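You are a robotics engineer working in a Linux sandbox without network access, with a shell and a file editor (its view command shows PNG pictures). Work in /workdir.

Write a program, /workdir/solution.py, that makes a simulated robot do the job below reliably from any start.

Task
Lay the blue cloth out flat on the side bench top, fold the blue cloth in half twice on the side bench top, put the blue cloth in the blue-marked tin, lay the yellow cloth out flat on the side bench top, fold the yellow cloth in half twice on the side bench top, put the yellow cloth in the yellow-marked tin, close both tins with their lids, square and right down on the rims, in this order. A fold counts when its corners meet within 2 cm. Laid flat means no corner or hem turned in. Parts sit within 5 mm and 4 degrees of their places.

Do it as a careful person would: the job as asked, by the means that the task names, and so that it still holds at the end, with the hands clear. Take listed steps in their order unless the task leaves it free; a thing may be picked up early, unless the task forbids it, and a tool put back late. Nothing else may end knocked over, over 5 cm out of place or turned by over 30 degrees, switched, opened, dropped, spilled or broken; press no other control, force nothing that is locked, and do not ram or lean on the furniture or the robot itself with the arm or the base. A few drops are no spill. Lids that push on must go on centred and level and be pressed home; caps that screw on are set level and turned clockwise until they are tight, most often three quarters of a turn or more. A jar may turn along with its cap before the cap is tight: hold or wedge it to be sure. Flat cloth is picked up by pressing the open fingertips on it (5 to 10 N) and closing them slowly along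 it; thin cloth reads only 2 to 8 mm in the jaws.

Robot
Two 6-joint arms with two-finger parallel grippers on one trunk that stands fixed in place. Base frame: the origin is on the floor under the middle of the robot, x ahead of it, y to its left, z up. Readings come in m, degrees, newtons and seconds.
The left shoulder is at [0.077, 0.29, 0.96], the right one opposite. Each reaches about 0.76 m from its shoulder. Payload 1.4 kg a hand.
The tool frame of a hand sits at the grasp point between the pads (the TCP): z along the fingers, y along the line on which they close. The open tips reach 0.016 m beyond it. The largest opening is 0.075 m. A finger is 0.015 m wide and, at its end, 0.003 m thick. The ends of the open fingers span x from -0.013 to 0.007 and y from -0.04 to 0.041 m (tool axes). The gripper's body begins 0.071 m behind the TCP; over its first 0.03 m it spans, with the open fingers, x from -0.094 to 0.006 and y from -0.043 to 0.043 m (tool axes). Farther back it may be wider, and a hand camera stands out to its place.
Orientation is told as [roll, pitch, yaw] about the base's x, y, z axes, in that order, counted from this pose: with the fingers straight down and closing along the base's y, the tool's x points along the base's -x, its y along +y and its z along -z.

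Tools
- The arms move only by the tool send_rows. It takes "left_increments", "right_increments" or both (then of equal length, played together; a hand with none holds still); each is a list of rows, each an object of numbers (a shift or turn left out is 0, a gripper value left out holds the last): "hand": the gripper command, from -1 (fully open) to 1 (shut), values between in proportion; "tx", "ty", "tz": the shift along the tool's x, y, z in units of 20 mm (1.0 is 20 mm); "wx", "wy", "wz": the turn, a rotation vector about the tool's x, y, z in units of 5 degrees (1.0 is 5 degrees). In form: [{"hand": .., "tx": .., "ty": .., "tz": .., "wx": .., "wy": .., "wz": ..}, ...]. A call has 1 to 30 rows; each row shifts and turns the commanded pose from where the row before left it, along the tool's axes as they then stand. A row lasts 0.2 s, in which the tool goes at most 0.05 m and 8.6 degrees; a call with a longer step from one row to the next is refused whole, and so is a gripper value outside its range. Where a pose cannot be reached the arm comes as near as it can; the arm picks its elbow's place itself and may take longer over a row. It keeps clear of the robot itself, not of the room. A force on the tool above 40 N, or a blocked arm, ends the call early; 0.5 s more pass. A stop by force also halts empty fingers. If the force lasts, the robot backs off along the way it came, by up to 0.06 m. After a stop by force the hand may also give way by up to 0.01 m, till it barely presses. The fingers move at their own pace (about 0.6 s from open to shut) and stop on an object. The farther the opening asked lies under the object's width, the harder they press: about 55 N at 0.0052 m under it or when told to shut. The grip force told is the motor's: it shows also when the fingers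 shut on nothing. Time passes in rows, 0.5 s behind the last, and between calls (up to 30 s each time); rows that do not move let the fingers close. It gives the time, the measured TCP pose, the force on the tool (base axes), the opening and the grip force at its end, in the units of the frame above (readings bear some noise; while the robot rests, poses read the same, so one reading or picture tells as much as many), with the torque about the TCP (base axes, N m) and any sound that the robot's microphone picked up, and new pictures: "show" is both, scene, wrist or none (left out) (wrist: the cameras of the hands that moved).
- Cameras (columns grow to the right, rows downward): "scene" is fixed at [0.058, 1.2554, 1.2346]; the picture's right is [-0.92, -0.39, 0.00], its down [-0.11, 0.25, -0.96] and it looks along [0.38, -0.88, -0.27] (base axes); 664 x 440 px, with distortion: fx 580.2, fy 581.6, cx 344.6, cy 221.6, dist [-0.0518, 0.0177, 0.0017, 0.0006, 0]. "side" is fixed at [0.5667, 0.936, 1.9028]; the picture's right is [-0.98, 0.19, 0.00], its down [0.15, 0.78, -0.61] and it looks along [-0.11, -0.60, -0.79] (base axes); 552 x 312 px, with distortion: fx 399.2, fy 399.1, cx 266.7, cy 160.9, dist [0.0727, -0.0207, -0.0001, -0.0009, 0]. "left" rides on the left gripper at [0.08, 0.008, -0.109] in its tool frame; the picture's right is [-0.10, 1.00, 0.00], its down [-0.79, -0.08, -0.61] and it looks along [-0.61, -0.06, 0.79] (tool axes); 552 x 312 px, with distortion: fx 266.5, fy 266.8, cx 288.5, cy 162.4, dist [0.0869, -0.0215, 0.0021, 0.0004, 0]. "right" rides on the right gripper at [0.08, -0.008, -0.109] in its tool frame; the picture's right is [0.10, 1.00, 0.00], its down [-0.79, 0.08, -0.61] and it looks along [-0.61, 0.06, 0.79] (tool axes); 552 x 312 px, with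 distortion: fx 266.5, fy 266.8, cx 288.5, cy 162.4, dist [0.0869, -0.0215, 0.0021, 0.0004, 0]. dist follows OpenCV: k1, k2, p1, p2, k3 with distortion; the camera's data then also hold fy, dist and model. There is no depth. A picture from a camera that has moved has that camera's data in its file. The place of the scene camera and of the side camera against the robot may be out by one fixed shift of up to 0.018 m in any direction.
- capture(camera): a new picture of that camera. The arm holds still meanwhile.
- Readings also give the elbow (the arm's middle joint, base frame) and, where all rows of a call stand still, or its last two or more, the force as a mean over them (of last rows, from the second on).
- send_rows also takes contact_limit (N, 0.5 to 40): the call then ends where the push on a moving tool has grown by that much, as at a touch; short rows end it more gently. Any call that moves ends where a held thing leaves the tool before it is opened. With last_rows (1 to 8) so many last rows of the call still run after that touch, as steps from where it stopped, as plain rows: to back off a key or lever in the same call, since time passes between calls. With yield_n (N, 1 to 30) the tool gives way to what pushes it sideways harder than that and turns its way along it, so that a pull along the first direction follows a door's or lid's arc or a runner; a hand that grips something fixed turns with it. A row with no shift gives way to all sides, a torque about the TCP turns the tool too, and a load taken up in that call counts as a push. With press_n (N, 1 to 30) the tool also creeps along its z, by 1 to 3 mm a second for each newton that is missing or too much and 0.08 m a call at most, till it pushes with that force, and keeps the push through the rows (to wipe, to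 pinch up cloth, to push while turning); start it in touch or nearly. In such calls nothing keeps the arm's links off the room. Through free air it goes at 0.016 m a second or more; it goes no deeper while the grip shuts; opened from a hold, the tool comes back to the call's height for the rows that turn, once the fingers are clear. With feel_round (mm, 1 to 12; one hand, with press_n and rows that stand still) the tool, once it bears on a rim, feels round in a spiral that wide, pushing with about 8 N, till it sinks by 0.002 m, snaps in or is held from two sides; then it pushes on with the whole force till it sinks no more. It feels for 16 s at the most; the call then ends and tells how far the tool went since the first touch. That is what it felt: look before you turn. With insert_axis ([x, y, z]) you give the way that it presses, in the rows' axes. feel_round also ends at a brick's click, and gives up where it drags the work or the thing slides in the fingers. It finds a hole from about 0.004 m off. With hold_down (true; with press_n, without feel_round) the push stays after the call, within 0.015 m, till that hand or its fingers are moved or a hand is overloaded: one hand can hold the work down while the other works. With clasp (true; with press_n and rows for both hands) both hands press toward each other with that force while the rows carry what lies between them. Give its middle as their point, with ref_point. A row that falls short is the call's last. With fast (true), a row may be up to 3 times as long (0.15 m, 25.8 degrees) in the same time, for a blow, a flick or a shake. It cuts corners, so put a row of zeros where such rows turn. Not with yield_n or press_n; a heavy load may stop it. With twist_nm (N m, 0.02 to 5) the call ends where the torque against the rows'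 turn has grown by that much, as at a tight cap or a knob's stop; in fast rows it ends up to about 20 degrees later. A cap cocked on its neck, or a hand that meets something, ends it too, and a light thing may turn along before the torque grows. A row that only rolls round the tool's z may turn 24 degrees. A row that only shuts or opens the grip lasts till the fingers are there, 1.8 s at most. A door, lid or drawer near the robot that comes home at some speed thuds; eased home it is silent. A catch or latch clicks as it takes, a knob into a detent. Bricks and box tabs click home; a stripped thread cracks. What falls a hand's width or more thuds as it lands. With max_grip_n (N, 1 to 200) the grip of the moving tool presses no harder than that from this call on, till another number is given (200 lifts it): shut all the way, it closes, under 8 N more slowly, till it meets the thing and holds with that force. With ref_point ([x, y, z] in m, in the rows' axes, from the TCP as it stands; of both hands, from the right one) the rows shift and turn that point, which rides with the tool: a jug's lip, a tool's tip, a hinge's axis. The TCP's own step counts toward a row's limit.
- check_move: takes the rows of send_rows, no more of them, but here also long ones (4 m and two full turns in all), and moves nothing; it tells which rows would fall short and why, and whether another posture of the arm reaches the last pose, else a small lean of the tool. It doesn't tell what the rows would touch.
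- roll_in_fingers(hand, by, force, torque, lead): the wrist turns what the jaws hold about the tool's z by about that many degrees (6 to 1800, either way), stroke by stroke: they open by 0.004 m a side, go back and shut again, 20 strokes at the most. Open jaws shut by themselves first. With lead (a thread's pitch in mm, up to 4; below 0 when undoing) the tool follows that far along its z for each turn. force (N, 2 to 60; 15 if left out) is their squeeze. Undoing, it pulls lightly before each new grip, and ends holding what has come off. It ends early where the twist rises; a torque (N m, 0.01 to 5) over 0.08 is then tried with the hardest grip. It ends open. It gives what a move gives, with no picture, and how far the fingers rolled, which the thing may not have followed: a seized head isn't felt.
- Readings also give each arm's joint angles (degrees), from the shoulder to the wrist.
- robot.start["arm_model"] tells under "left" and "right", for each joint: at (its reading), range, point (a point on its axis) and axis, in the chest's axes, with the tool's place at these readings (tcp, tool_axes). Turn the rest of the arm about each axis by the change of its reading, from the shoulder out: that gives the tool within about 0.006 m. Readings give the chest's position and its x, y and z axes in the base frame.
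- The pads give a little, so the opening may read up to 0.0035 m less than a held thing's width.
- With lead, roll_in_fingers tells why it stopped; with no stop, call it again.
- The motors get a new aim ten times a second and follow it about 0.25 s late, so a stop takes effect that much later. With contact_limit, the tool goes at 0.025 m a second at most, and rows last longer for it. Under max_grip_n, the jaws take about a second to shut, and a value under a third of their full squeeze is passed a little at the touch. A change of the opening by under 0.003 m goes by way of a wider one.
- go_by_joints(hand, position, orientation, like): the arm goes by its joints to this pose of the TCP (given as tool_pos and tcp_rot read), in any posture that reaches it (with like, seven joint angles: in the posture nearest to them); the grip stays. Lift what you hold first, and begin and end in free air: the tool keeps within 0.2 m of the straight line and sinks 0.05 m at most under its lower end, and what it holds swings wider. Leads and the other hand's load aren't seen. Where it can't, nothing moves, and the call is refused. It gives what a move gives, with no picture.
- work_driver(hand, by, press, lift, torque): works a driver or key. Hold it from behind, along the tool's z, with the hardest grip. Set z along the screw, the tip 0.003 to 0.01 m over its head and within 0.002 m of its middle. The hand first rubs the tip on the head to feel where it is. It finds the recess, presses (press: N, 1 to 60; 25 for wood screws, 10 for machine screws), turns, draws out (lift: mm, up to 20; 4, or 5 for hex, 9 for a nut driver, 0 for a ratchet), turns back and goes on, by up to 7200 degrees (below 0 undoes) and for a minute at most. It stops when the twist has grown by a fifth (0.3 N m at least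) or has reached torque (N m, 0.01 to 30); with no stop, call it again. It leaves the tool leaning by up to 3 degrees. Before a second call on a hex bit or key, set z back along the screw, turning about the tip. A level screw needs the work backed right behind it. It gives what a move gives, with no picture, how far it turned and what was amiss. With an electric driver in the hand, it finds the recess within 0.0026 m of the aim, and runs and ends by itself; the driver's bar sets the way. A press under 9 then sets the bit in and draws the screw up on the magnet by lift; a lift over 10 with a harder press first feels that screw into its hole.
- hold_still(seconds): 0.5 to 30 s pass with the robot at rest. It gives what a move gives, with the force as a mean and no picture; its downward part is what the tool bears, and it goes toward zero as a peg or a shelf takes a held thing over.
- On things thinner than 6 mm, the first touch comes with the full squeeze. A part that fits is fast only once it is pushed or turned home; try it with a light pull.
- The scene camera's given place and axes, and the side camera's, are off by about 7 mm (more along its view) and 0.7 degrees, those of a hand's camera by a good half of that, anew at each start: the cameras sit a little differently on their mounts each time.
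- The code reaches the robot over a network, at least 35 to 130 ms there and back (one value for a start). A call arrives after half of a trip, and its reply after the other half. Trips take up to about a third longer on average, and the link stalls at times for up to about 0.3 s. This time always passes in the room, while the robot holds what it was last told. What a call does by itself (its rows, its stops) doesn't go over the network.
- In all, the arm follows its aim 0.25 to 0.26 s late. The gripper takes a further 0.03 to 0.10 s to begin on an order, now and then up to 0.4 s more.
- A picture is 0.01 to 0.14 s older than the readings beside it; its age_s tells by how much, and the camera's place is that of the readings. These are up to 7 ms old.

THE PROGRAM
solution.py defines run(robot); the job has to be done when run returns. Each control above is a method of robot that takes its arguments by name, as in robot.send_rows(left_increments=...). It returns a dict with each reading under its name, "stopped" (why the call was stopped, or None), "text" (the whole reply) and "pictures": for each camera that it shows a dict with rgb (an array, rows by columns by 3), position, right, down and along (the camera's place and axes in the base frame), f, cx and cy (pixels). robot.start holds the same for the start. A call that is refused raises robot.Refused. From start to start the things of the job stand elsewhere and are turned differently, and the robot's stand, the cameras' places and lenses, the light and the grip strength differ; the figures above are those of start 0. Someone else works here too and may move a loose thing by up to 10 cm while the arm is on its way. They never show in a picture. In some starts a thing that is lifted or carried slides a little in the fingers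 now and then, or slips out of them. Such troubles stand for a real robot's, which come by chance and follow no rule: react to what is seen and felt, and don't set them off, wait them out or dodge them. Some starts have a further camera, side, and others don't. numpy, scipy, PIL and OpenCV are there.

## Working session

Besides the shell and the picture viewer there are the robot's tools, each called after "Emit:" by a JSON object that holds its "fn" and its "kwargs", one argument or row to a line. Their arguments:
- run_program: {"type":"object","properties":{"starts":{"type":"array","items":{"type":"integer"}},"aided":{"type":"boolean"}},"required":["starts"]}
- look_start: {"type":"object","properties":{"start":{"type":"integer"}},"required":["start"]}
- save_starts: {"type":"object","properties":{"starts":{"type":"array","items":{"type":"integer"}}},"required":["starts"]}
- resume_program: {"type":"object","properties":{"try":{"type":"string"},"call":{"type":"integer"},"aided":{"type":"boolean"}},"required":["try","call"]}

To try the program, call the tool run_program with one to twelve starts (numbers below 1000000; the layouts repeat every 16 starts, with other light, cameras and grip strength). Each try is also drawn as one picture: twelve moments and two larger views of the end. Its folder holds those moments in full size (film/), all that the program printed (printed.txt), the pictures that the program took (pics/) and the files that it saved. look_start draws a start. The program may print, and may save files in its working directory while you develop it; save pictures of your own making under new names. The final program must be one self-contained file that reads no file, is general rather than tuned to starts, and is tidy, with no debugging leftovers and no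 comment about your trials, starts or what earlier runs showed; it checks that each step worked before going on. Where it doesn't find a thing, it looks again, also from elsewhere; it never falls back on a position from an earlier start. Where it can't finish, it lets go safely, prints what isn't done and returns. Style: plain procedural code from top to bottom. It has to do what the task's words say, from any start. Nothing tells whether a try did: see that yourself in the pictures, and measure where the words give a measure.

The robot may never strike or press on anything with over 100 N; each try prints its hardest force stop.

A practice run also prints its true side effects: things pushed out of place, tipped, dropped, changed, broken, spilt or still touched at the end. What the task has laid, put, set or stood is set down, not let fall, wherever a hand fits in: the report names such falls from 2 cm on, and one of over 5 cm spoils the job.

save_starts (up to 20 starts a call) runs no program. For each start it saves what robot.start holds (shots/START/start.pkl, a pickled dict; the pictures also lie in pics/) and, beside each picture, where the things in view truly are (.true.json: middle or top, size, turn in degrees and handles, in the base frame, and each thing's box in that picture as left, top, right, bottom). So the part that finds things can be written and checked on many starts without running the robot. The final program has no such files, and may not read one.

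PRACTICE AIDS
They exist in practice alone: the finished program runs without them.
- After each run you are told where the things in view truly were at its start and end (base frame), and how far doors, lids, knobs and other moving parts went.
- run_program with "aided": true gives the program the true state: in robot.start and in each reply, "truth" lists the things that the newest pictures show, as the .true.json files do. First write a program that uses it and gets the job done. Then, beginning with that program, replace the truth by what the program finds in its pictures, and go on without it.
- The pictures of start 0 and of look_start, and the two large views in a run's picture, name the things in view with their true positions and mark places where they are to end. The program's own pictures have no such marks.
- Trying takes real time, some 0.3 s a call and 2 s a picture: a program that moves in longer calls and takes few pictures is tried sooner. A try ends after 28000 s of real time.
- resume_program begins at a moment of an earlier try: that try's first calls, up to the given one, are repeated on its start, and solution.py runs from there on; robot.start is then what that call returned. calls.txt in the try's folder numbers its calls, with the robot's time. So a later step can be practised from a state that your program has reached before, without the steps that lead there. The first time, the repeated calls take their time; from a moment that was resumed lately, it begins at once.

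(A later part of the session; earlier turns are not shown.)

View /workdir/view/a.png

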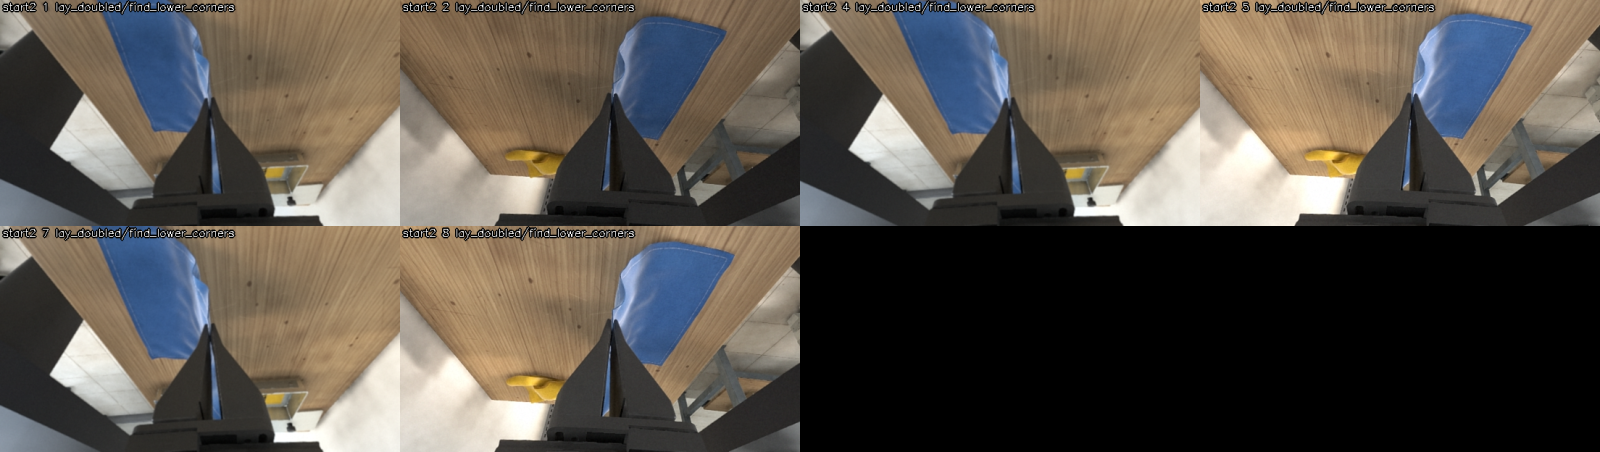

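```bash
cd /workdir; ls dev; wc -l dev/*.py; cat dev/p1_arm.py
```

```text
L
__pycache__
ba.py
build.py
crop.py
film.py
fit.py
kin.py
lib.py
off.py
p1_arm.py
p2_vision.py
p3_cloth.py
p4_hold.py
p5_flat.py
p6_fold.py
probe.pkl
rec.py
shapes.py
sheet.py
summ.py
t_a.py
t_b.py
t_body.py
t_cal.py
vis.py
x_body.py
x_cal.py
x_dyn.py
x_flat.py
x_fold.py
x_one.py
x_pinch.py
x_scoop.py
x_tin.py
x_two.py
    79 dev/ba.py
    13 dev/build.py
     9 dev/crop.py
     4 dev/film.py
    43 dev/fit.py
    95 dev/kin.py
  1458 dev/lib.py
    17 dev/off.py
   395 dev/p1_arm.py
   311 dev/p2_vision.py
   210 dev/p3_cloth.py
   287 dev/p4_hold.py
   124 dev/p5_flat.py
   131 dev/p6_fold.py
    73 dev/rec.py
    26 dev/shapes.py
    15 dev/sheet.py
    12 dev/summ.py
    13 dev/t_a.py
     4 dev/t_b.py
    25 dev/t_body.py
    11 dev/t_cal.py
    17 dev/vis.py
    25 dev/x_body.py
    25 dev/x_cal.py
    14 dev/x_dyn.py
    10 dev/x_flat.py
     8 dev/x_fold.py
    16 dev/x_one.py
    24 dev/x_pinch.py
    26 dev/x_scoop.py
    14 dev/x_tin.py
    11 dev/x_two.py
  3545 total
"""Lay out two cloths, fold each twice, put each in its tin and close the tins.

A pose is (position, rotation matrix) of a tool in the base frame. Lengths are in
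metres and angles in radians.
"""
import itertools

import cv2
import numpy as np
from scipy import ndimage
from scipy.optimize import least_squares
from scipy.spatial.transform import Rotation

DEG = np.pi / 180
HANDS = ("left", "right")
OTHER = {"left": "right", "right": "left"}
SIDE = {"left": 1, "right": -1}
COLOURS = ("blue", "yellow")
UP = np.array([0.0, 0.0, 1.0])
FINGERS_DOWN = np.diag([-1.0, 1.0, -1.0])
OPEN = 0.075
TIP = np.array([0.002, 0.0, 0.014])  # between the fingertips, tool frame

# Joints: heading, shoulder, elbow, wrist pitch, wrist swing, roll.
JOINT_LOW = np.array([-140, -60, 42, -70, -84, -113]) * DEG  # a straighter elbow follows badly
JOINT_HIGH = np.array([140, 112, 155, 99, 84, 113]) * DEG
JOINT_FRICTION = np.array([0.3, 1.3, 0.75, 0.55, 0.55, 0.65]) * DEG
JOINT_PLAY = np.array([0.16, 0.08, 0.03, 0.03, 0.12, 0.15]) * DEG
JOINT_SAG = 0.07 * DEG  # per N m
JOINT_STIFFNESS = np.array([80, 80, 80, 12, 12, 12])  # N m per radian

# Balls (tool x, y, z, radius) that enclose a gripper with its camera.
HAND_BALLS = np.array([[-0.004, 0, 0.0, 0.016], [-0.03, 0.028, -0.046, 0.014], [-0.03, -0.028, -0.046, 0.014],
                       [-0.084, 0.034, -0.072, 0.013], [-0.084, -0.034, -0.072, 0.013],
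                       [-0.003, 0.036, -0.084, 0.012], [-0.003, -0.036, -0.084, 0.012], [-0.044, 0, -0.09, 0.035],
                       [-0.042, 0, -0.14, 0.033], [0.085, 0, -0.117, 0.018], [0.035, 0, -0.119, 0.012]])
ARM_ROOM = 0.028  # to be kept between the arms

ARMS = {}   # per hand: geometry, calibration and the state of its command
STATE = {}  # the robot, its last reply and what is known of the bench


# ---------------------------------------------------------------- geometry

def turn(vector):
    return cv2.Rodrigues(np.asarray(vector, float))[0]


def turn_of(matrix):
    return Rotation.from_matrix(matrix).as_rotvec()


def unit(vector):
    return vector / max(np.linalg.norm(vector), 1e-9)


def distance(a, b):
    return float(np.linalg.norm(np.asarray(a)[:2] - np.asarray(b)[:2]))


def heading(vector):
    return float(np.arctan2(vector[1], vector[0]))


def toward(angle):
    return np.array([np.cos(angle), np.sin(angle)])


def wrap(angle, period=2 * np.pi):
    return (angle + period / 2) % period - period / 2


def above(point, height):
    """The point at this height over the bench top."""
    return np.array([point[0], point[1], STATE["bench_z"] + height])


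def attitude(yaw, lean=0.0, lean_to=None):
    """Tool rotation: the camera faces yaw and the fingers point lean off the vertical toward lean_to."""
    lean_to = yaw if lean_to is None else lean_to
    return turn(lean * np.array([np.sin(lean_to), -np.cos(lean_to), 0])) @ turn(yaw * UP) @ FINGERS_DOWN


def yaw_of(rotation):
    return wrap(heading(rotation[:, 1]) - np.pi / 2)


def tip_pose(spot, height, rotation):
    return above(spot, height) - rotation @ TIP, rotation


def tip_of(pose):
    return pose[0] + pose[1] @ TIP


def leant(pose, lean, lean_to):
    """The pose tilted about its fingertips, so that the fingers point more toward lean_to."""
    rotation = turn(lean * np.array([np.sin(lean_to), -np.cos(lean_to), 0])) @ pose[1]
    return tip_of(pose) - rotation @ TIP, rotation


# ---------------------------------------------------------------- arm model

def read_pose(reply, hand):
    rotation = Rotation.from_euler("xyz", reply[hand + "_tcp_rot"], degrees=True).as_matrix()
    return np.array(reply[hand + "_tool_pos"]), rotation @ FINGERS_DOWN


def set_up(robot):
    STATE.clear()
    STATE.update(robot=robot, reply=robot.start, bench_z=robot.start["chest position"][2] - 0.23, far=np.inf,
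                 tins={}, cloths={}, tried=[], chance=np.random.default_rng(0))
    for hand in HANDS:
        model = robot.start["arm_model"][hand]
        point, axis = np.array(model["point"]), np.array(model["axis"])
        wrist = point[5] + axis[5] * ((point[6] - point[5]) @ axis[5])
        ARMS[hand] = dict(
            base=np.r_[point[0][:2], point[1][2]] + robot.start["chest position"],
            links=[distance(point[1], point[0]), np.linalg.norm(point[3] - point[1]),
                   np.linalg.norm(point[4] - point[3]), np.linalg.norm(wrist - point[4])],
            tcp=np.array(model["tool_axes"]) @ (model["tcp"] - wrist),
            offset=np.zeros(6), shift=np.zeros(3), lens_shift=np.zeros(3), lens_turn=np.zeros(3),
            command=read_pose(robot.start, hand), bias=np.zeros(6), going=np.zeros(6), gap=OPEN, adrift=False)
        ARMS[hand]["joints"] = solve(hand, ARMS[hand]["command"])


def chain(hand, joints):
    """Places of shoulder, elbow and both wrist joints, and the tool's pose, of the ideal arm."""
    arm = ARMS[hand]
    frame = turn(joints[0] * UP)
    places = [arm["base"] + frame[:, 0] * arm["links"][0]]
    for k in (1, 2, 3):
        frame = frame @ turn([0, joints[k], 0])
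        places.append(places[-1] + frame[:, 2] * arm["links"][k])
    frame = frame @ turn([joints[4], 0, 0]) @ turn(joints[5] * UP)
    return np.array(places), (places[-1] + frame @ arm["tcp"], frame)


def solve(hand, pose):
    """Joint angles of the ideal arm for a pose; the elbow is straight where the pose is too far."""
    arm = ARMS[hand]
    out, upper, fore, drop = arm["links"]
    wrist = pose[0] - pose[1] @ arm["tcp"] - arm["base"]
    local = turn(-heading(wrist) * UP) @ pose[1]
    pitch = np.arctan2(local[0, 2], local[2, 2]) % (2 * np.pi)
    r, z = np.hypot(wrist[0], wrist[1]) - out - drop * np.sin(pitch), wrist[2] - drop * np.cos(pitch)
    bend = np.arccos(np.clip((r * r + z * z - upper ** 2 - fore ** 2) / (2 * upper * fore), -1, 1))
    lift = np.arctan2(r, z) - np.arctan2(fore * np.sin(bend), upper + fore * np.cos(bend))
    return np.array([heading(wrist), lift, bend, pitch - lift - bend,
                     -np.arcsin(np.clip(local[1, 2], -1, 1)), np.arctan2(local[1, 0], local[1, 1])])


def give(hand, joints, force):
    """How far the joints give when the fingertips push with this force."""
    tips = [tip_of(chain(hand, joints + 0.001 * step)[1]) for step in np.vstack([np.zeros(6), np.eye(6)])]
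    return (np.array(tips[1:]) - tips[0]) @ force / 0.001 / JOINT_STIFFNESS


def sag(hand, joints):
    """How far the pitch joints give under the arm's own weight."""
    reach = np.array(ARMS[hand]["links"][1:]) * np.sin(np.cumsum(joints[1:4])) * [31, 19, 23]
    return JOINT_SAG * np.r_[0, np.cumsum(reach[::-1])[::-1], 0, 0]


def true_pose(hand, joints, going):
    """Where the tool really is at these joint readings, by the calibration."""
    arm = ARMS[hand]
    position, rotation = chain(hand, joints + arm["offset"] + sag(hand, joints) - JOINT_PLAY * going)[1]
    return position + arm["shift"], rotation


def joints_for(hand, pose):
    """The joint readings at which the tool really is at this pose."""
    joints = solve(hand, (pose[0] - ARMS[hand]["shift"], pose[1])) - ARMS[hand]["offset"]
    return joints - sag(hand, joints)


def measured(hand):
    return true_pose(hand, solve(hand, read_pose(STATE["reply"], hand)), ARMS[hand]["going"])


def aimed(hand):
    """The pose that the next path starts from: the measured one, or the aim of a tool that presses."""
    return true_pose(hand, ARMS[hand]["joints"], ARMS[hand]["going"])


def ball_centres(pose):
    return pose[0] + HAND_BALLS[:, :3] @ pose[1].T


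def leeway(hand, pose):
    """The smallest angle by which the joints stay in range and the gripper off the trunk, wall and bench."""
    joints = joints_for(hand, pose)
    x, y, z = (ball_centres(chain(hand, joints)[1]) - ARMS[hand]["base"]).T
    plate = np.hypot(np.maximum(x - 0.112, 0), np.maximum(np.abs(z + 0.138) - 0.036, 0))
    foot = np.sqrt(x * x + y * y + np.maximum(z, 0) ** 2) - 0.075
    x, _, z = ball_centres(pose).T
    bench = np.r_[1, z[1:] - min(STATE["bench_z"], z[0] - 0.012)]
    room = np.min([plate, foot, STATE["far"] - x, bench] - HAND_BALLS[:, 3])
    return min((joints - JOINT_LOW).min(), (JOINT_HIGH - joints).min(), room / 0.35)


def balls(hand, pose):
    """Centres and radii of balls that enclose the gripper, wrist and forearm."""
    places = chain(hand, solve(hand, pose))[0]
    motor = places[3] + np.r_[unit((places[3] - places[0])[:2]) * 0.05, 0]
    centres = np.vstack([ball_centres(pose), motor, places[3], places[2],
                         0.7 * places[2] + 0.3 * places[1], 0.4 * places[2] + 0.6 * places[1], places[1]])
    return centres, np.r_[HAND_BALLS[:, 3], 0.04, 0.035, 0.05, 0.055, 0.04, 0.065]


def clearance(poses):
    """The room between the two arms; a hand that is not named stays where it is."""
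    (a, ra), (b, rb) = (balls(hand, poses.get(hand) or aimed(hand)) for hand in HANDS)
    return (np.linalg.norm(a[:, None] - b, axis=2) - ra[:, None] - rb).min()


# ---------------------------------------------------------------- motion

def steps_between(a, b, stride, swing=6 * DEG):
    return int(np.ceil(max(np.linalg.norm(b[0] - a[0]) / stride, np.linalg.norm(turn_of(a[1].T @ b[1])) / swing, 1)))


def straight(a, b, count):
    """count poses from a (left out) to b."""
    swing = turn_of(a[1].T @ b[1])
    return [(a[0] + (b[0] - a[0]) * k / count, a[1] @ turn(swing * k / count)) for k in range(1, count + 1)]


def command_for(hand, pose, push):
    """The command that takes the tool on to pose and pushes down there; every joint is led by its friction."""
    arm = ARMS[hand]
    joints = joints_for(hand, pose)
    change = joints + JOINT_PLAY * arm["going"] - arm["joints"]
    arm["going"] = np.clip(arm["going"] + change / (0.12 * DEG), -1, 1)
    arm["joints"] = joints + JOINT_PLAY * arm["going"]
    led = arm["joints"] + arm["bias"] + JOINT_FRICTION * arm["going"]
    if push:
        led += give(hand, joints, -push * UP)
    return chain(hand, np.clip(led, JOINT_LOW - np.array([2, 2, 25, 2, 2, 2]) * DEG, JOINT_HIGH + 2 * DEG))[1]


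def row_to(hand, command, gap):
    position, rotation = ARMS[hand]["command"]
    values = np.r_[rotation.T @ (command[0] - position) / 0.02, turn_of(rotation.T @ command[1]) / (5 * DEG),
                   np.clip(1 - 2 * gap / OPEN, -1, 1)]
    ARMS[hand].update(command=command, gap=gap)
    return dict(zip(("tx", "ty", "tz", "wx", "wy", "wz", "hand"), map(float, values)))


def cut_short():
    """Why the last call didn't take the tools to their aims, or None."""
    return STATE["reply"]["stopped"] or ("out of reach" if "out of reach" in STATE["reply"]["text"] else None)


def take_reading(hand):
    """Learn how far the resting arm lies off its command; start afresh if the command was cut short."""
    arm = ARMS[hand]
    pose = read_pose(STATE["reply"], hand)
    arm["joints"] = solve(hand, pose)
    arm["bias"] = solve(hand, arm["command"]) - arm["joints"] - JOINT_FRICTION * arm["going"]
    if cut_short() or np.abs(arm["bias"]).max() > 6 * DEG:
        arm.update(command=pose, bias=np.zeros(6), going=np.zeros(6), adrift=True)


def item(values, k):
    values = np.atleast_1d(values)
    return values[min(k, len(values) - 1)]


def play(paths, gaps=None, push=0, rest=0, free=True, **options):
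    """Run the hands along paths of poses, one pose a row.

    Each hand's gap, and the downward push in newtons, is one value or one for each pose.
    free says that nothing holds the tools back at the end. Returns False if the robot stopped early.
    """
    count = max(len(path) for path in paths.values())
    rows = {hand: [] for hand in paths}
    for k in range(count + rest):
        commands = {hand: command_for(hand, path[min(k, len(path) - 1)], item(push, k)) for hand, path in paths.items()}
        parts = max(steps_between(ARMS[hand]["command"], commands[hand], 0.049, 8.4 * DEG) for hand in paths)
        for hand in paths:
            gap = item((gaps or {}).get(hand, ARMS[hand]["gap"]), k)
            for part in straight(ARMS[hand]["command"], commands[hand], parts):
                rows[hand].append(row_to(hand, part, gap))
    for first in range(0, len(next(iter(rows.values()))), 30):
        batch = {hand + "_increments": rows[hand][first:first + 30] for hand in paths}
        STATE["reply"] = STATE["robot"].send_rows(**batch, **options)
        if cut_short():
            print("move cut short:", cut_short())
            break
    if free or cut_short():
        for hand in paths:
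            take_reading(hand)
    return not cut_short()


def move(goals, stride=0.035, **options):
    """Move the tools in straight lines; they arrive together."""
    count = max(steps_between(aimed(hand), goal, stride) for hand, goal in goals.items())
    return play({hand: straight(aimed(hand), goal, count) for hand, goal in goals.items()}, **options)


def settle(goals, within=0.001):
    """Correct what friction has left of the way to the goals."""
    for _ in range(3):
        off = {hand: goal for hand, goal in goals.items() if steps_between(measured(hand), goal, within, within * 8) > 1}
        if not off:
            break
        move(off, rest=2)


def rise(hands, height, **options):
    """Lift the tools straight up to at least this height over the bench, leaning as the wrists need it."""
    goals = {}
    for hand in hands:
        position, rotation = measured(hand)
        if position[2] < STATE["bench_z"] + height - 0.005:
            goals[hand] = within_reach(hand, (above(position, height), rotation))
    return move(goals, **options) if goals else True


def within_reach(hand, pose):
    """The pose, leant toward or away from the shoulder as far as is needed to reach it."""
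    tried = []
    for lean in sorted(range(-40, 80, 2), key=abs):
        option = leant(pose, lean * DEG, heading(pose[0] - ARMS[hand]["base"]))
        tried.append((leeway(hand, option), option))
        if tried[-1][0] > DEG:
            break
    return max(tried, key=lambda each: each[0])[1]


def apart(poses):
    """The poses within reach; two hands lean away from each other as far as they need to."""
    way = heading(tip_of(poses["right"]) - tip_of(poses["left"])) if len(poses) == 2 else 0
    for lean in np.arange(0, 45, 3) * DEG:
        option = {hand: within_reach(hand, leant(pose, SIDE[hand] * lean, way)) for hand, pose in poses.items()}
        if len(poses) == 1 or clearance(option) > ARM_ROOM:
            break
    return option


def joint_path(hand, goal):
    """Poses along an even turn of all joints to goal, kept above the lower of its two ends."""
    first, last = joints_for(hand, aimed(hand)), joints_for(hand, goal)
    count = max(steps_between(aimed(hand), goal, 0.04, 7 * DEG), int(np.abs(last - first).max() / (9 * DEG)))
    floor = min(aimed(hand)[0][2], goal[0][2])
    path = [true_pose(hand, first + (last - first) * k / count, 0) for k in range(1, count + 1)]
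    return [within_reach(hand, (np.r_[position[:2], max(position[2], floor)], rotation))
            for position, rotation in path[:-1]] + [goal]


def rest_pose(hand):
    base = ARMS[hand]["base"]
    return base + [0.26, SIDE[hand] * 0.1, -0.01], attitude(SIDE[hand] * 10 * DEG, 8 * DEG)


def regain(hand):
    """Give an empty hand whose command was cut short a known one again."""
    arm = ARMS[hand]
    position, rotation = chain(hand, joints_for(hand, within_reach(hand, measured(hand))))[1]
    angles = Rotation.from_matrix(rotation @ FINGERS_DOWN).as_euler("xyz", degrees=True)
    try:
        STATE["reply"] = STATE["robot"].go_by_joints(hand=hand, position=position.tolist(), orientation=angles.tolist())
    except STATE["robot"].Refused:
        return
    arm.update(command=(position, rotation), going=np.zeros(6), adrift=False)
    take_reading(hand)


def travel(goals, **options):
    """Go through free air to the goals; an empty hand that is in the way makes room first."""
    rise(goals, 0.075)
    for hand in goals:
        if ARMS[hand]["adrift"]:
            regain(hand)
    paths = {hand: joint_path(hand, goal) for hand, goal in goals.items()}
    count = max(len(path) for path in paths.values())
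    room = min(clearance({hand: path[min(k, len(path) - 1)] for hand, path in paths.items()}) for k in range(count))
    if room < min(ARM_ROOM, clearance({}) - 0.002):
        idle = [hand for hand in HANDS if hand not in goals and ARMS[hand]["gap"] > 0]
        rise(idle, 0.075)
        move({hand: aside(hand, aimed(hand)) for hand in idle or goals})
        play({hand: joint_path(hand, rest_pose(hand) if idle else aside(hand, goals[hand])) for hand in idle or goals})
        paths = {hand: joint_path(hand, goal) for hand, goal in goals.items()}
    return play(paths, **options)


def aside(hand, pose):
    return within_reach(hand, (pose[0] + [0, SIDE[hand] * 0.09, 0.01], pose[1]))


def park(hands=HANDS):
    travel({hand: rest_pose(hand) for hand in hands}, gaps={hand: OPEN for hand in hands})
```

```bash
cd /workdir; cat dev/p2_vision.py
```

```text
# ---------------------------------------------------------------- cameras

def mount(hand):
    """A hand camera's nominal place and axes (right, down, along) in its tool frame."""
    s = SIDE[hand]
    axes = np.array([[-0.0975 * s, -0.7871, -0.609], [0.9952, -0.0771 * s, -0.0597 * s], [0.0, -0.612, 0.7909]])
    return np.array([0.0801, 0.0079 * s, -0.1094]), Rotation.from_matrix(axes).as_matrix()


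def lens_pose(hand, pose):
    """The calibrated camera's place and axes when the tool is at pose."""
    place, axes = mount(hand)
    return pose[0] + pose[1] @ (place + ARMS[hand]["lens_shift"]), pose[1] @ turn(ARMS[hand]["lens_turn"]) @ axes


def place_view(view):
    view["tool"] = true_pose(view["hand"], view["joints"], view["going"])
    view["place"], view["axes"] = lens_pose(view["hand"], view["tool"])


def look(hand):
    """A new picture of a hand's camera, with its calibrated pose."""
    view = dict(STATE["robot"].capture(camera=hand)["pictures"][hand])
    place, axes = mount(hand)
    rotation = Rotation.from_matrix(np.array([view["right"], view["down"], view["along"]]).T @ axes.T).as_matrix()
    view.update(hand=hand, going=ARMS[hand]["going"], gap=STATE["reply"][hand + "_finger_gap"],
                joints=solve(hand, (view["position"] - rotation @ place, rotation)),
                fy=view.get("fy", view["f"]), dist=np.array(view.get("dist", np.zeros(5)), float))
    place_view(view)
    return view


def project(view, points):
    """Pixels (column, row) of points in the base frame."""
    local = (np.asarray(points) - view["place"]) @ view["axes"]
    depth = np.maximum(local[..., 2], 1e-3)
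    x, y = local[..., 0] / depth, local[..., 1] / depth
    k1, k2, p1, p2, k3 = view["dist"]
    r = np.minimum(x * x + y * y, 2.5)
    gain = 1 + r * (k1 + r * (k2 + r * k3))
    cross = np.clip(x * y, -2, 2)
    return np.stack([view["f"] * (x * gain + 2 * p1 * cross + p2 * (r + 2 * np.minimum(x * x, 2.5))) + view["cx"],
                     view["fy"] * (y * gain + p1 * (r + 2 * np.minimum(y * y, 2.5)) + 2 * p2 * cross) + view["cy"]], -1)


def rays(view, pixels):
    """Directions of pixels in the camera's own axes."""
    matrix = np.array([[view["f"], 0, view["cx"]], [0, view["fy"], view["cy"]], [0, 0, 1]])
    flat = cv2.undistortPoints(np.asarray(pixels, float).reshape(-1, 1, 2), matrix, view["dist"]).reshape(-1, 2)
    return np.c_[flat, np.ones(len(flat))]


def on_level(view, pixels, height=0.0):
    """x and y at which the pixels' rays meet the level at this height over the bench."""
    ways = rays(view, pixels) @ view["axes"].T
    reach = (STATE["bench_z"] + height - view["place"][2]) / np.minimum(ways[:, 2], -0.05)
    return view["place"][:2] + ways[:, :2] * reach[:, None]


def sample(view, image, points):
    """The image's values at an array of points (rows, columns, 3); zero outside the picture."""
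    pixels = np.clip(project(view, points), -1e4, 1e4).astype(np.float32)
    return cv2.remap(image.astype(np.float32, copy=False), pixels[..., 0], pixels[..., 1], cv2.INTER_LINEAR)


def grid(middle, half, step, height=0.0):
    """Points of a level square, x down the rows and y along the columns."""
    ticks = np.arange(-half, half, step)
    return np.stack(np.broadcast_arrays(middle[0] + ticks[:, None], middle[1] + ticks, STATE["bench_z"] + height), -1)


def box(size):
    return np.ones((size, size), np.uint8)


def closed(mask, size):
    return cv2.morphologyEx(mask.astype(np.uint8), cv2.MORPH_CLOSE, box(size)) > 0


def opened(mask, size):
    return cv2.morphologyEx(mask.astype(np.uint8), cv2.MORPH_OPEN, box(size)) > 0


def shrunk(mask, size):
    return cv2.erode(mask.astype(np.uint8), box(size)) > 0


def grown(mask, size):
    return cv2.dilate(mask.astype(np.uint8), box(size)) > 0


def blobs(mask, smallest):
    """Masks of the connected patches of at least that many pixels, the largest first."""
    count, labels, stats, _ = cv2.connectedComponentsWithStats(mask.astype(np.uint8))
    order = sorted(range(1, count), key=lambda k: -stats[k, cv2.CC_STAT_AREA])
    return [labels == k for k in order if stats[k, cv2.CC_STAT_AREA] >= smallest]


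def tint(view, name):
    """Mask of the blue, yellow or wood-coloured pixels, by colour ratios."""
    red, green, blue = np.moveaxis(np.log(cv2.GaussianBlur(view["rgb"].astype(np.float32), (0, 0), 0.8) + 4), 2, 0)
    if name == "blue":
        return blue - red > 0.45
    if name == "yellow":
        return (green - blue > 0.85) & (red - green < 0.5)
    return (red - blue > 0.3) & (green - blue < 0.7) & (red - green > 0.1)


def viewing_pose(hand, target, reach, rotation, row=-0.33):
    """The pose with this rotation whose camera sees the target from reach away, over the fingertips."""
    place, axes = lens_pose(hand, (np.zeros(3), rotation))
    return target - reach * unit(axes @ [0, row, 1]) - place, rotation


# ---------------------------------------------------------------- calibration

TIPS = np.array([[0.005, -0.0395, 0.014], [0.005, 0.0395, 0.014]])  # of the open fingers, tool frame
PATCH, PATCH_STEP = 10, 0.0015
DOUBT = np.r_[np.array([1, 1, 1, 2, 2, 3]) * DEG, [0.006] * 3, [0.005] * 3, [0.4 * DEG] * 3]


def find_lettering(view, colour):
    """The pixel in the middle of the black word on a tin's label, or None."""
    points = grid(on_level(view, [view["cx"], view["cy"] / 2])[0], 0.45, 0.002)
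    bright = sample(view, view["rgb"].max(2), points)
    label = shrunk(closed(sample(view, tint(view, colour), points) > 0.5, 17), 3)
    ink = (bright < 0.65 * cv2.morphologyEx(bright, cv2.MORPH_CLOSE, box(9))) & label
    for word in blobs(closed(ink, 7), 200):
        (column, row), sides, _ = cv2.minAreaRect(cv2.findNonZero(word.astype(np.uint8)))
        short, long = np.sort(sides) * 0.002
        if 0.058 < long < 0.088 and 0.02 < short < 0.04 and label[grown(word, 7)].mean() > 0.97:
            return project(view, points[0, 0] + [row * 0.002, column * 0.002, 0])
    return None


def find_fingertips(hand, views):
    """Note the mask of the open fingers, which stay dark in all views; return the rays of their tips."""
    lightest = np.percentile([view["rgb"][..., 0] / view["rgb"][..., 0].mean() for view in views], 75, axis=0)
    lightest = cv2.GaussianBlur(lightest.astype(np.float32), (0, 0), 0.7)
    view, tips, mask = views[0], [], np.zeros(lightest.shape, bool)
    for tip in TIPS:
        column, row = project(view, view["tool"][0] + view["tool"][1] @ tip).astype(int)
        near = lightest[row - 40:row + 60, column - 45:column + 45]
        level = (np.percentile(near, 4) + np.percentile(near, 70)) / 2
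        rows, columns = np.nonzero(blobs(near < level, 1)[0])
        top = rows < rows.min() + 3
        tips.append([column - 45 + columns[top].mean(), row - 40 + rows[top].mean() - 1.5])
        mask |= lightest < level
    ARMS[hand]["fingers"] = np.any([part for part in blobs(mask, 500) if part[-1].any()], axis=0)
    ARMS[hand]["lens"] = {key: view[key] for key in ("f", "fy", "cx", "cy", "dist")}
    return rays(view, tips)


def match_patches(views, middle, search):
    """Sightings (view, mark, ray, weight) of patches of wood grain and of the labels, and the marks' heights."""
    points = grid(middle, 0.4, PATCH_STEP)
    maps, usable, on_label = [], [], 0
    for view in views:
        grey = sample(view, cv2.GaussianBlur(np.log(view["rgb"].mean(2) + 5), (0, 0), 0.7), points)
        maps.append(grey - cv2.GaussianBlur(grey, (0, 0), 3))
        wood = shrunk(closed(sample(view, tint(view, "wood"), points) > 0.5, 7), 2 * PATCH + 9)
        label = shrunk(closed(sample(view, tint(view, "blue") | tint(view, "yellow"), points) > 0.5, 21), 2 * PATCH + 3)
        off_tins = np.min([np.abs(points[..., :2] - tin).max(2) for tin in STATE["tins"].values()], axis=0)
        on_label = off_tins < 0.05
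        steep = np.linalg.norm(points - view["place"], axis=2) < 2 * (view["place"][2] - STATE["bench_z"])
        usable.append(steep & ((wood & (off_tins > 0.135)) | (label & on_label)))
    maps, usable = np.array(maps), np.array(usable)
    mean = ((maps * usable).sum(0) / np.maximum(usable.sum(0), 3)).astype(np.float32)
    edge = PATCH + search + 1
    shared = np.pad((usable.sum(0) >= 3)[edge:-edge, edge:-edge], edge).astype(np.uint8)
    marks = cv2.goodFeaturesToTrack(np.clip(mean, -0.08, 0.08), 160, 0.001, 16, mask=shared, blockSize=7)
    sightings, heights = [], []
    for column, row in [] if marks is None else marks[:, 0].astype(int):
        seen = np.nonzero(usable[:, row, column])[0]
        ranges = np.array([np.linalg.norm(views[k]["place"] - points[row, column]) for k in seen])
        areas = maps[seen, row - edge + 1:row + edge, column - edge + 1:column + edge]
        pattern = np.average(areas[:, search:-search, search:-search], 0, ranges ** -6).astype(np.float32)
        for k, area, reach in zip(seen, areas, ranges):
            score = cv2.matchTemplate(area, pattern, cv2.TM_CCOEFF_NORMED)
            _, best, _, (j, i) = cv2.minMaxLoc(score)
            if best < 0.6 or min(i, j) == 0 or max(i, j) == 2 * search:
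                continue
            n = score[i - 1:i + 2, j - 1:j + 2].astype(float)
            mixed = (n[0, 2] + n[2, 0] - n[0, 0] - n[2, 2]) / 4
            peak = np.array([[2 * best - n[0, 1] - n[2, 1], mixed], [mixed, 2 * best - n[1, 0] - n[1, 2]]])
            weak, strong = np.linalg.eigvalsh(peak)
            if weak > 1e-3:
                off = np.linalg.solve(peak, [n[2, 1] - n[0, 1], n[1, 2] - n[1, 0]]) / 2 + [i - search, j - search]
                pixel = project(views[k], points[row, column] + np.r_[off * PATCH_STEP, 0])
                sightings.append((k, len(heights), rays(views[k], pixel)[0], peak / strong / max(reach, 0.25) / 0.004))
        heights.append(0.003 * on_label[row, column])
    return sightings, heights


def adjust(views, tips, sightings, heights):
    """Fit both arms' errors and the bench's height so that all views agree; return the typical misfit."""
    which, mark, ray, weight = (np.array(column) for column in zip(*sightings))
    heights, squared = np.array(heights), weight @ weight
    drop = np.array([view["place"][2] - STATE["bench_z"] for view in views])[which]
    names = ("offset", "shift", "lens_shift", "lens_turn")

    def misfit(values):
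        STATE["bench_z"] = values[-1] / 100
        out = [values[:-1]]
        for hand, errors in zip(HANDS, values[:-1].reshape(2, -1) * DOUBT):
            ARMS[hand].update(zip(names, np.split(errors, [6, 9, 12])))
            place, axes = lens_pose(hand, (np.zeros(3), np.eye(3)))
            local = (TIPS - place) @ axes
            out.append((local / local[:, 2:] - tips[hand])[:, :2].ravel() / 0.0015)
        for view in views:
            place_view(view)
        place = np.array([view["place"] for view in views])[which]
        way = np.einsum("nij,nj->ni", np.array([view["axes"] for view in views])[which], ray)
        fall = place[:, 2] - STATE["bench_z"] - heights[mark]
        spot = place[:, :2] - way[:, :2] * (fall / way[:, 2])[:, None]
        total, pull = np.tile(np.eye(2) * 1e-6, (len(heights), 1, 1)), np.zeros((len(heights), 2))
        np.add.at(total, mark, squared)
        np.add.at(pull, mark, np.einsum("nij,nj->ni", squared, spot))
        agreed = np.linalg.solve(total, pull[..., None])[..., 0]
        off = (np.einsum("nij,nj->ni", weight, spot - agreed[mark]) * (drop / fall)[:, None]).ravel()
        return np.concatenate(out + [off / (1 + (off / 0.7) ** 2) ** 0.25])

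    first = np.concatenate([np.concatenate([ARMS[hand][name] for name in names]) / DOUBT for hand in HANDS])
    best = least_squares(misfit, np.r_[first, STATE["bench_z"] * 100], max_nfev=15).x
    return np.median(np.linalg.norm(misfit(best)[-2 * len(which):].reshape(-1, 2), axis=1))


def calibration_poses(hand, targets, count, rng):
    """Poses that see the targets with joints as different as can be, in an order that is short to travel."""
    poses = []
    for _ in range(6000):
        target = above(targets[rng.integers(len(targets))] + rng.uniform(-0.04, 0.04, 2), 0)
        rotation = attitude(rng.uniform(-np.pi, np.pi), rng.uniform(0, 45 * DEG), rng.uniform(-np.pi, np.pi))
        pose = viewing_pose(hand, target, rng.uniform(0.24, 0.42), rotation)
        if 0.1 < pose[0][2] - STATE["bench_z"] and unit(target - lens_pose(hand, pose)[0])[2] < -0.6 \
                and leeway(hand, pose) > 5 * DEG and clearance({hand: pose}) > 0.06:
            centres, radii = balls(hand, pose)
            if (centres[:, 0] + radii).max() < targets[:, 0].max() + 0.2 \
                    and (centres[:, 2] - radii).min() > STATE["bench_z"] + 0.08:
                poses.append(pose)
        if len(poses) == 120:
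            break
    joints = np.array([solve(hand, pose) for pose in poses]) * [1.5, 1.5, 1, 1, 2, 0.6]
    chosen = [0]
    while len(chosen) < count:
        chosen.append(int(np.linalg.norm(joints[:, None] - joints[chosen], axis=2).min(1).argmax()))
    return [poses[k] for k in sorted(chosen, key=lambda k: joints[k, 5])]


def note_labels(views):
    """Put each tin where the views saw its label's word; return those sightings."""
    sightings = []
    for mark, colour in enumerate(COLOURS):
        spots = []
        for k, view in enumerate(views):
            pixel = find_lettering(view, colour)
            if pixel is not None:
                spots.append(on_level(view, pixel)[0])
                sightings.append((k, mark, rays(view, pixel)[0], np.eye(2) / 0.002))
        if spots:
            STATE["tins"][colour] = np.median(spots, axis=0)
    return sightings


def calibrate():
    """Look at the bench from many postures and work out the errors of joints and cameras."""
    rng = np.random.default_rng(0)
    views = []
    for yaw, out in ((0, 0.24), (-35, 0.24), (-15, 0.32), (-55, 0.3), (30, 0.26)):
        travel({hand: within_reach(hand, (ARMS[hand]["base"] + np.r_[toward(SIDE[hand] * yaw * DEG / 2) * out, 0.02],
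                                          attitude(SIDE[hand] * yaw * DEG))) for hand in HANDS}, rest=2)
        views += [look(hand) for hand in HANDS]
        note_labels(views[-2:])
        if len(STATE["tins"]) == 2 and len(views) >= 4:
            break
    if len(STATE["tins"]) < 2:
        return False
    for _ in range(3):
        tins = np.mean(list(STATE["tins"].values()), axis=0)
        for hand in HANDS:
            park([OTHER[hand]])
            targets = tins + ([[0, 0.06], [-0.03, 0.2], [0, 0.32]] if hand == "left" else [[0, 0], [0.05, 0.05], [-0.03, 0.2]])
            for pose in calibration_poses(hand, targets, 13, rng):
                travel({hand: pose}, rest=3)
                views.append(look(hand))
        tips = {hand: find_fingertips(hand, [view for view in views if view["hand"] == hand]) for hand in HANDS}
        if fit_views(views, tips):
            STATE["survey"] = views
            return True
        views = []
    return False


def fit_views(views, tips):
    """Calibrate roughly on the labels, then finely on the wood grain."""
    for _ in range(2):
        sightings = note_labels(views)
        if len(sightings) < 10:
            return False
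        adjust(views, tips, sightings, [0.003, 0.003])
    for search in (6, 4, 3):
        note_labels(views)
        sightings, heights = match_patches(views, np.mean(list(STATE["tins"].values()), axis=0) + [0, 0.2], search)
        if len(sightings) < 100:
            return False
        misfit = adjust(views, tips, sightings, heights)
    note_labels(views)
    print(f"calibrated on {len(sightings)} sightings, misfit {misfit:.2f}, bench top at {STATE['bench_z']:.3f}")
    return misfit < 0.8
```

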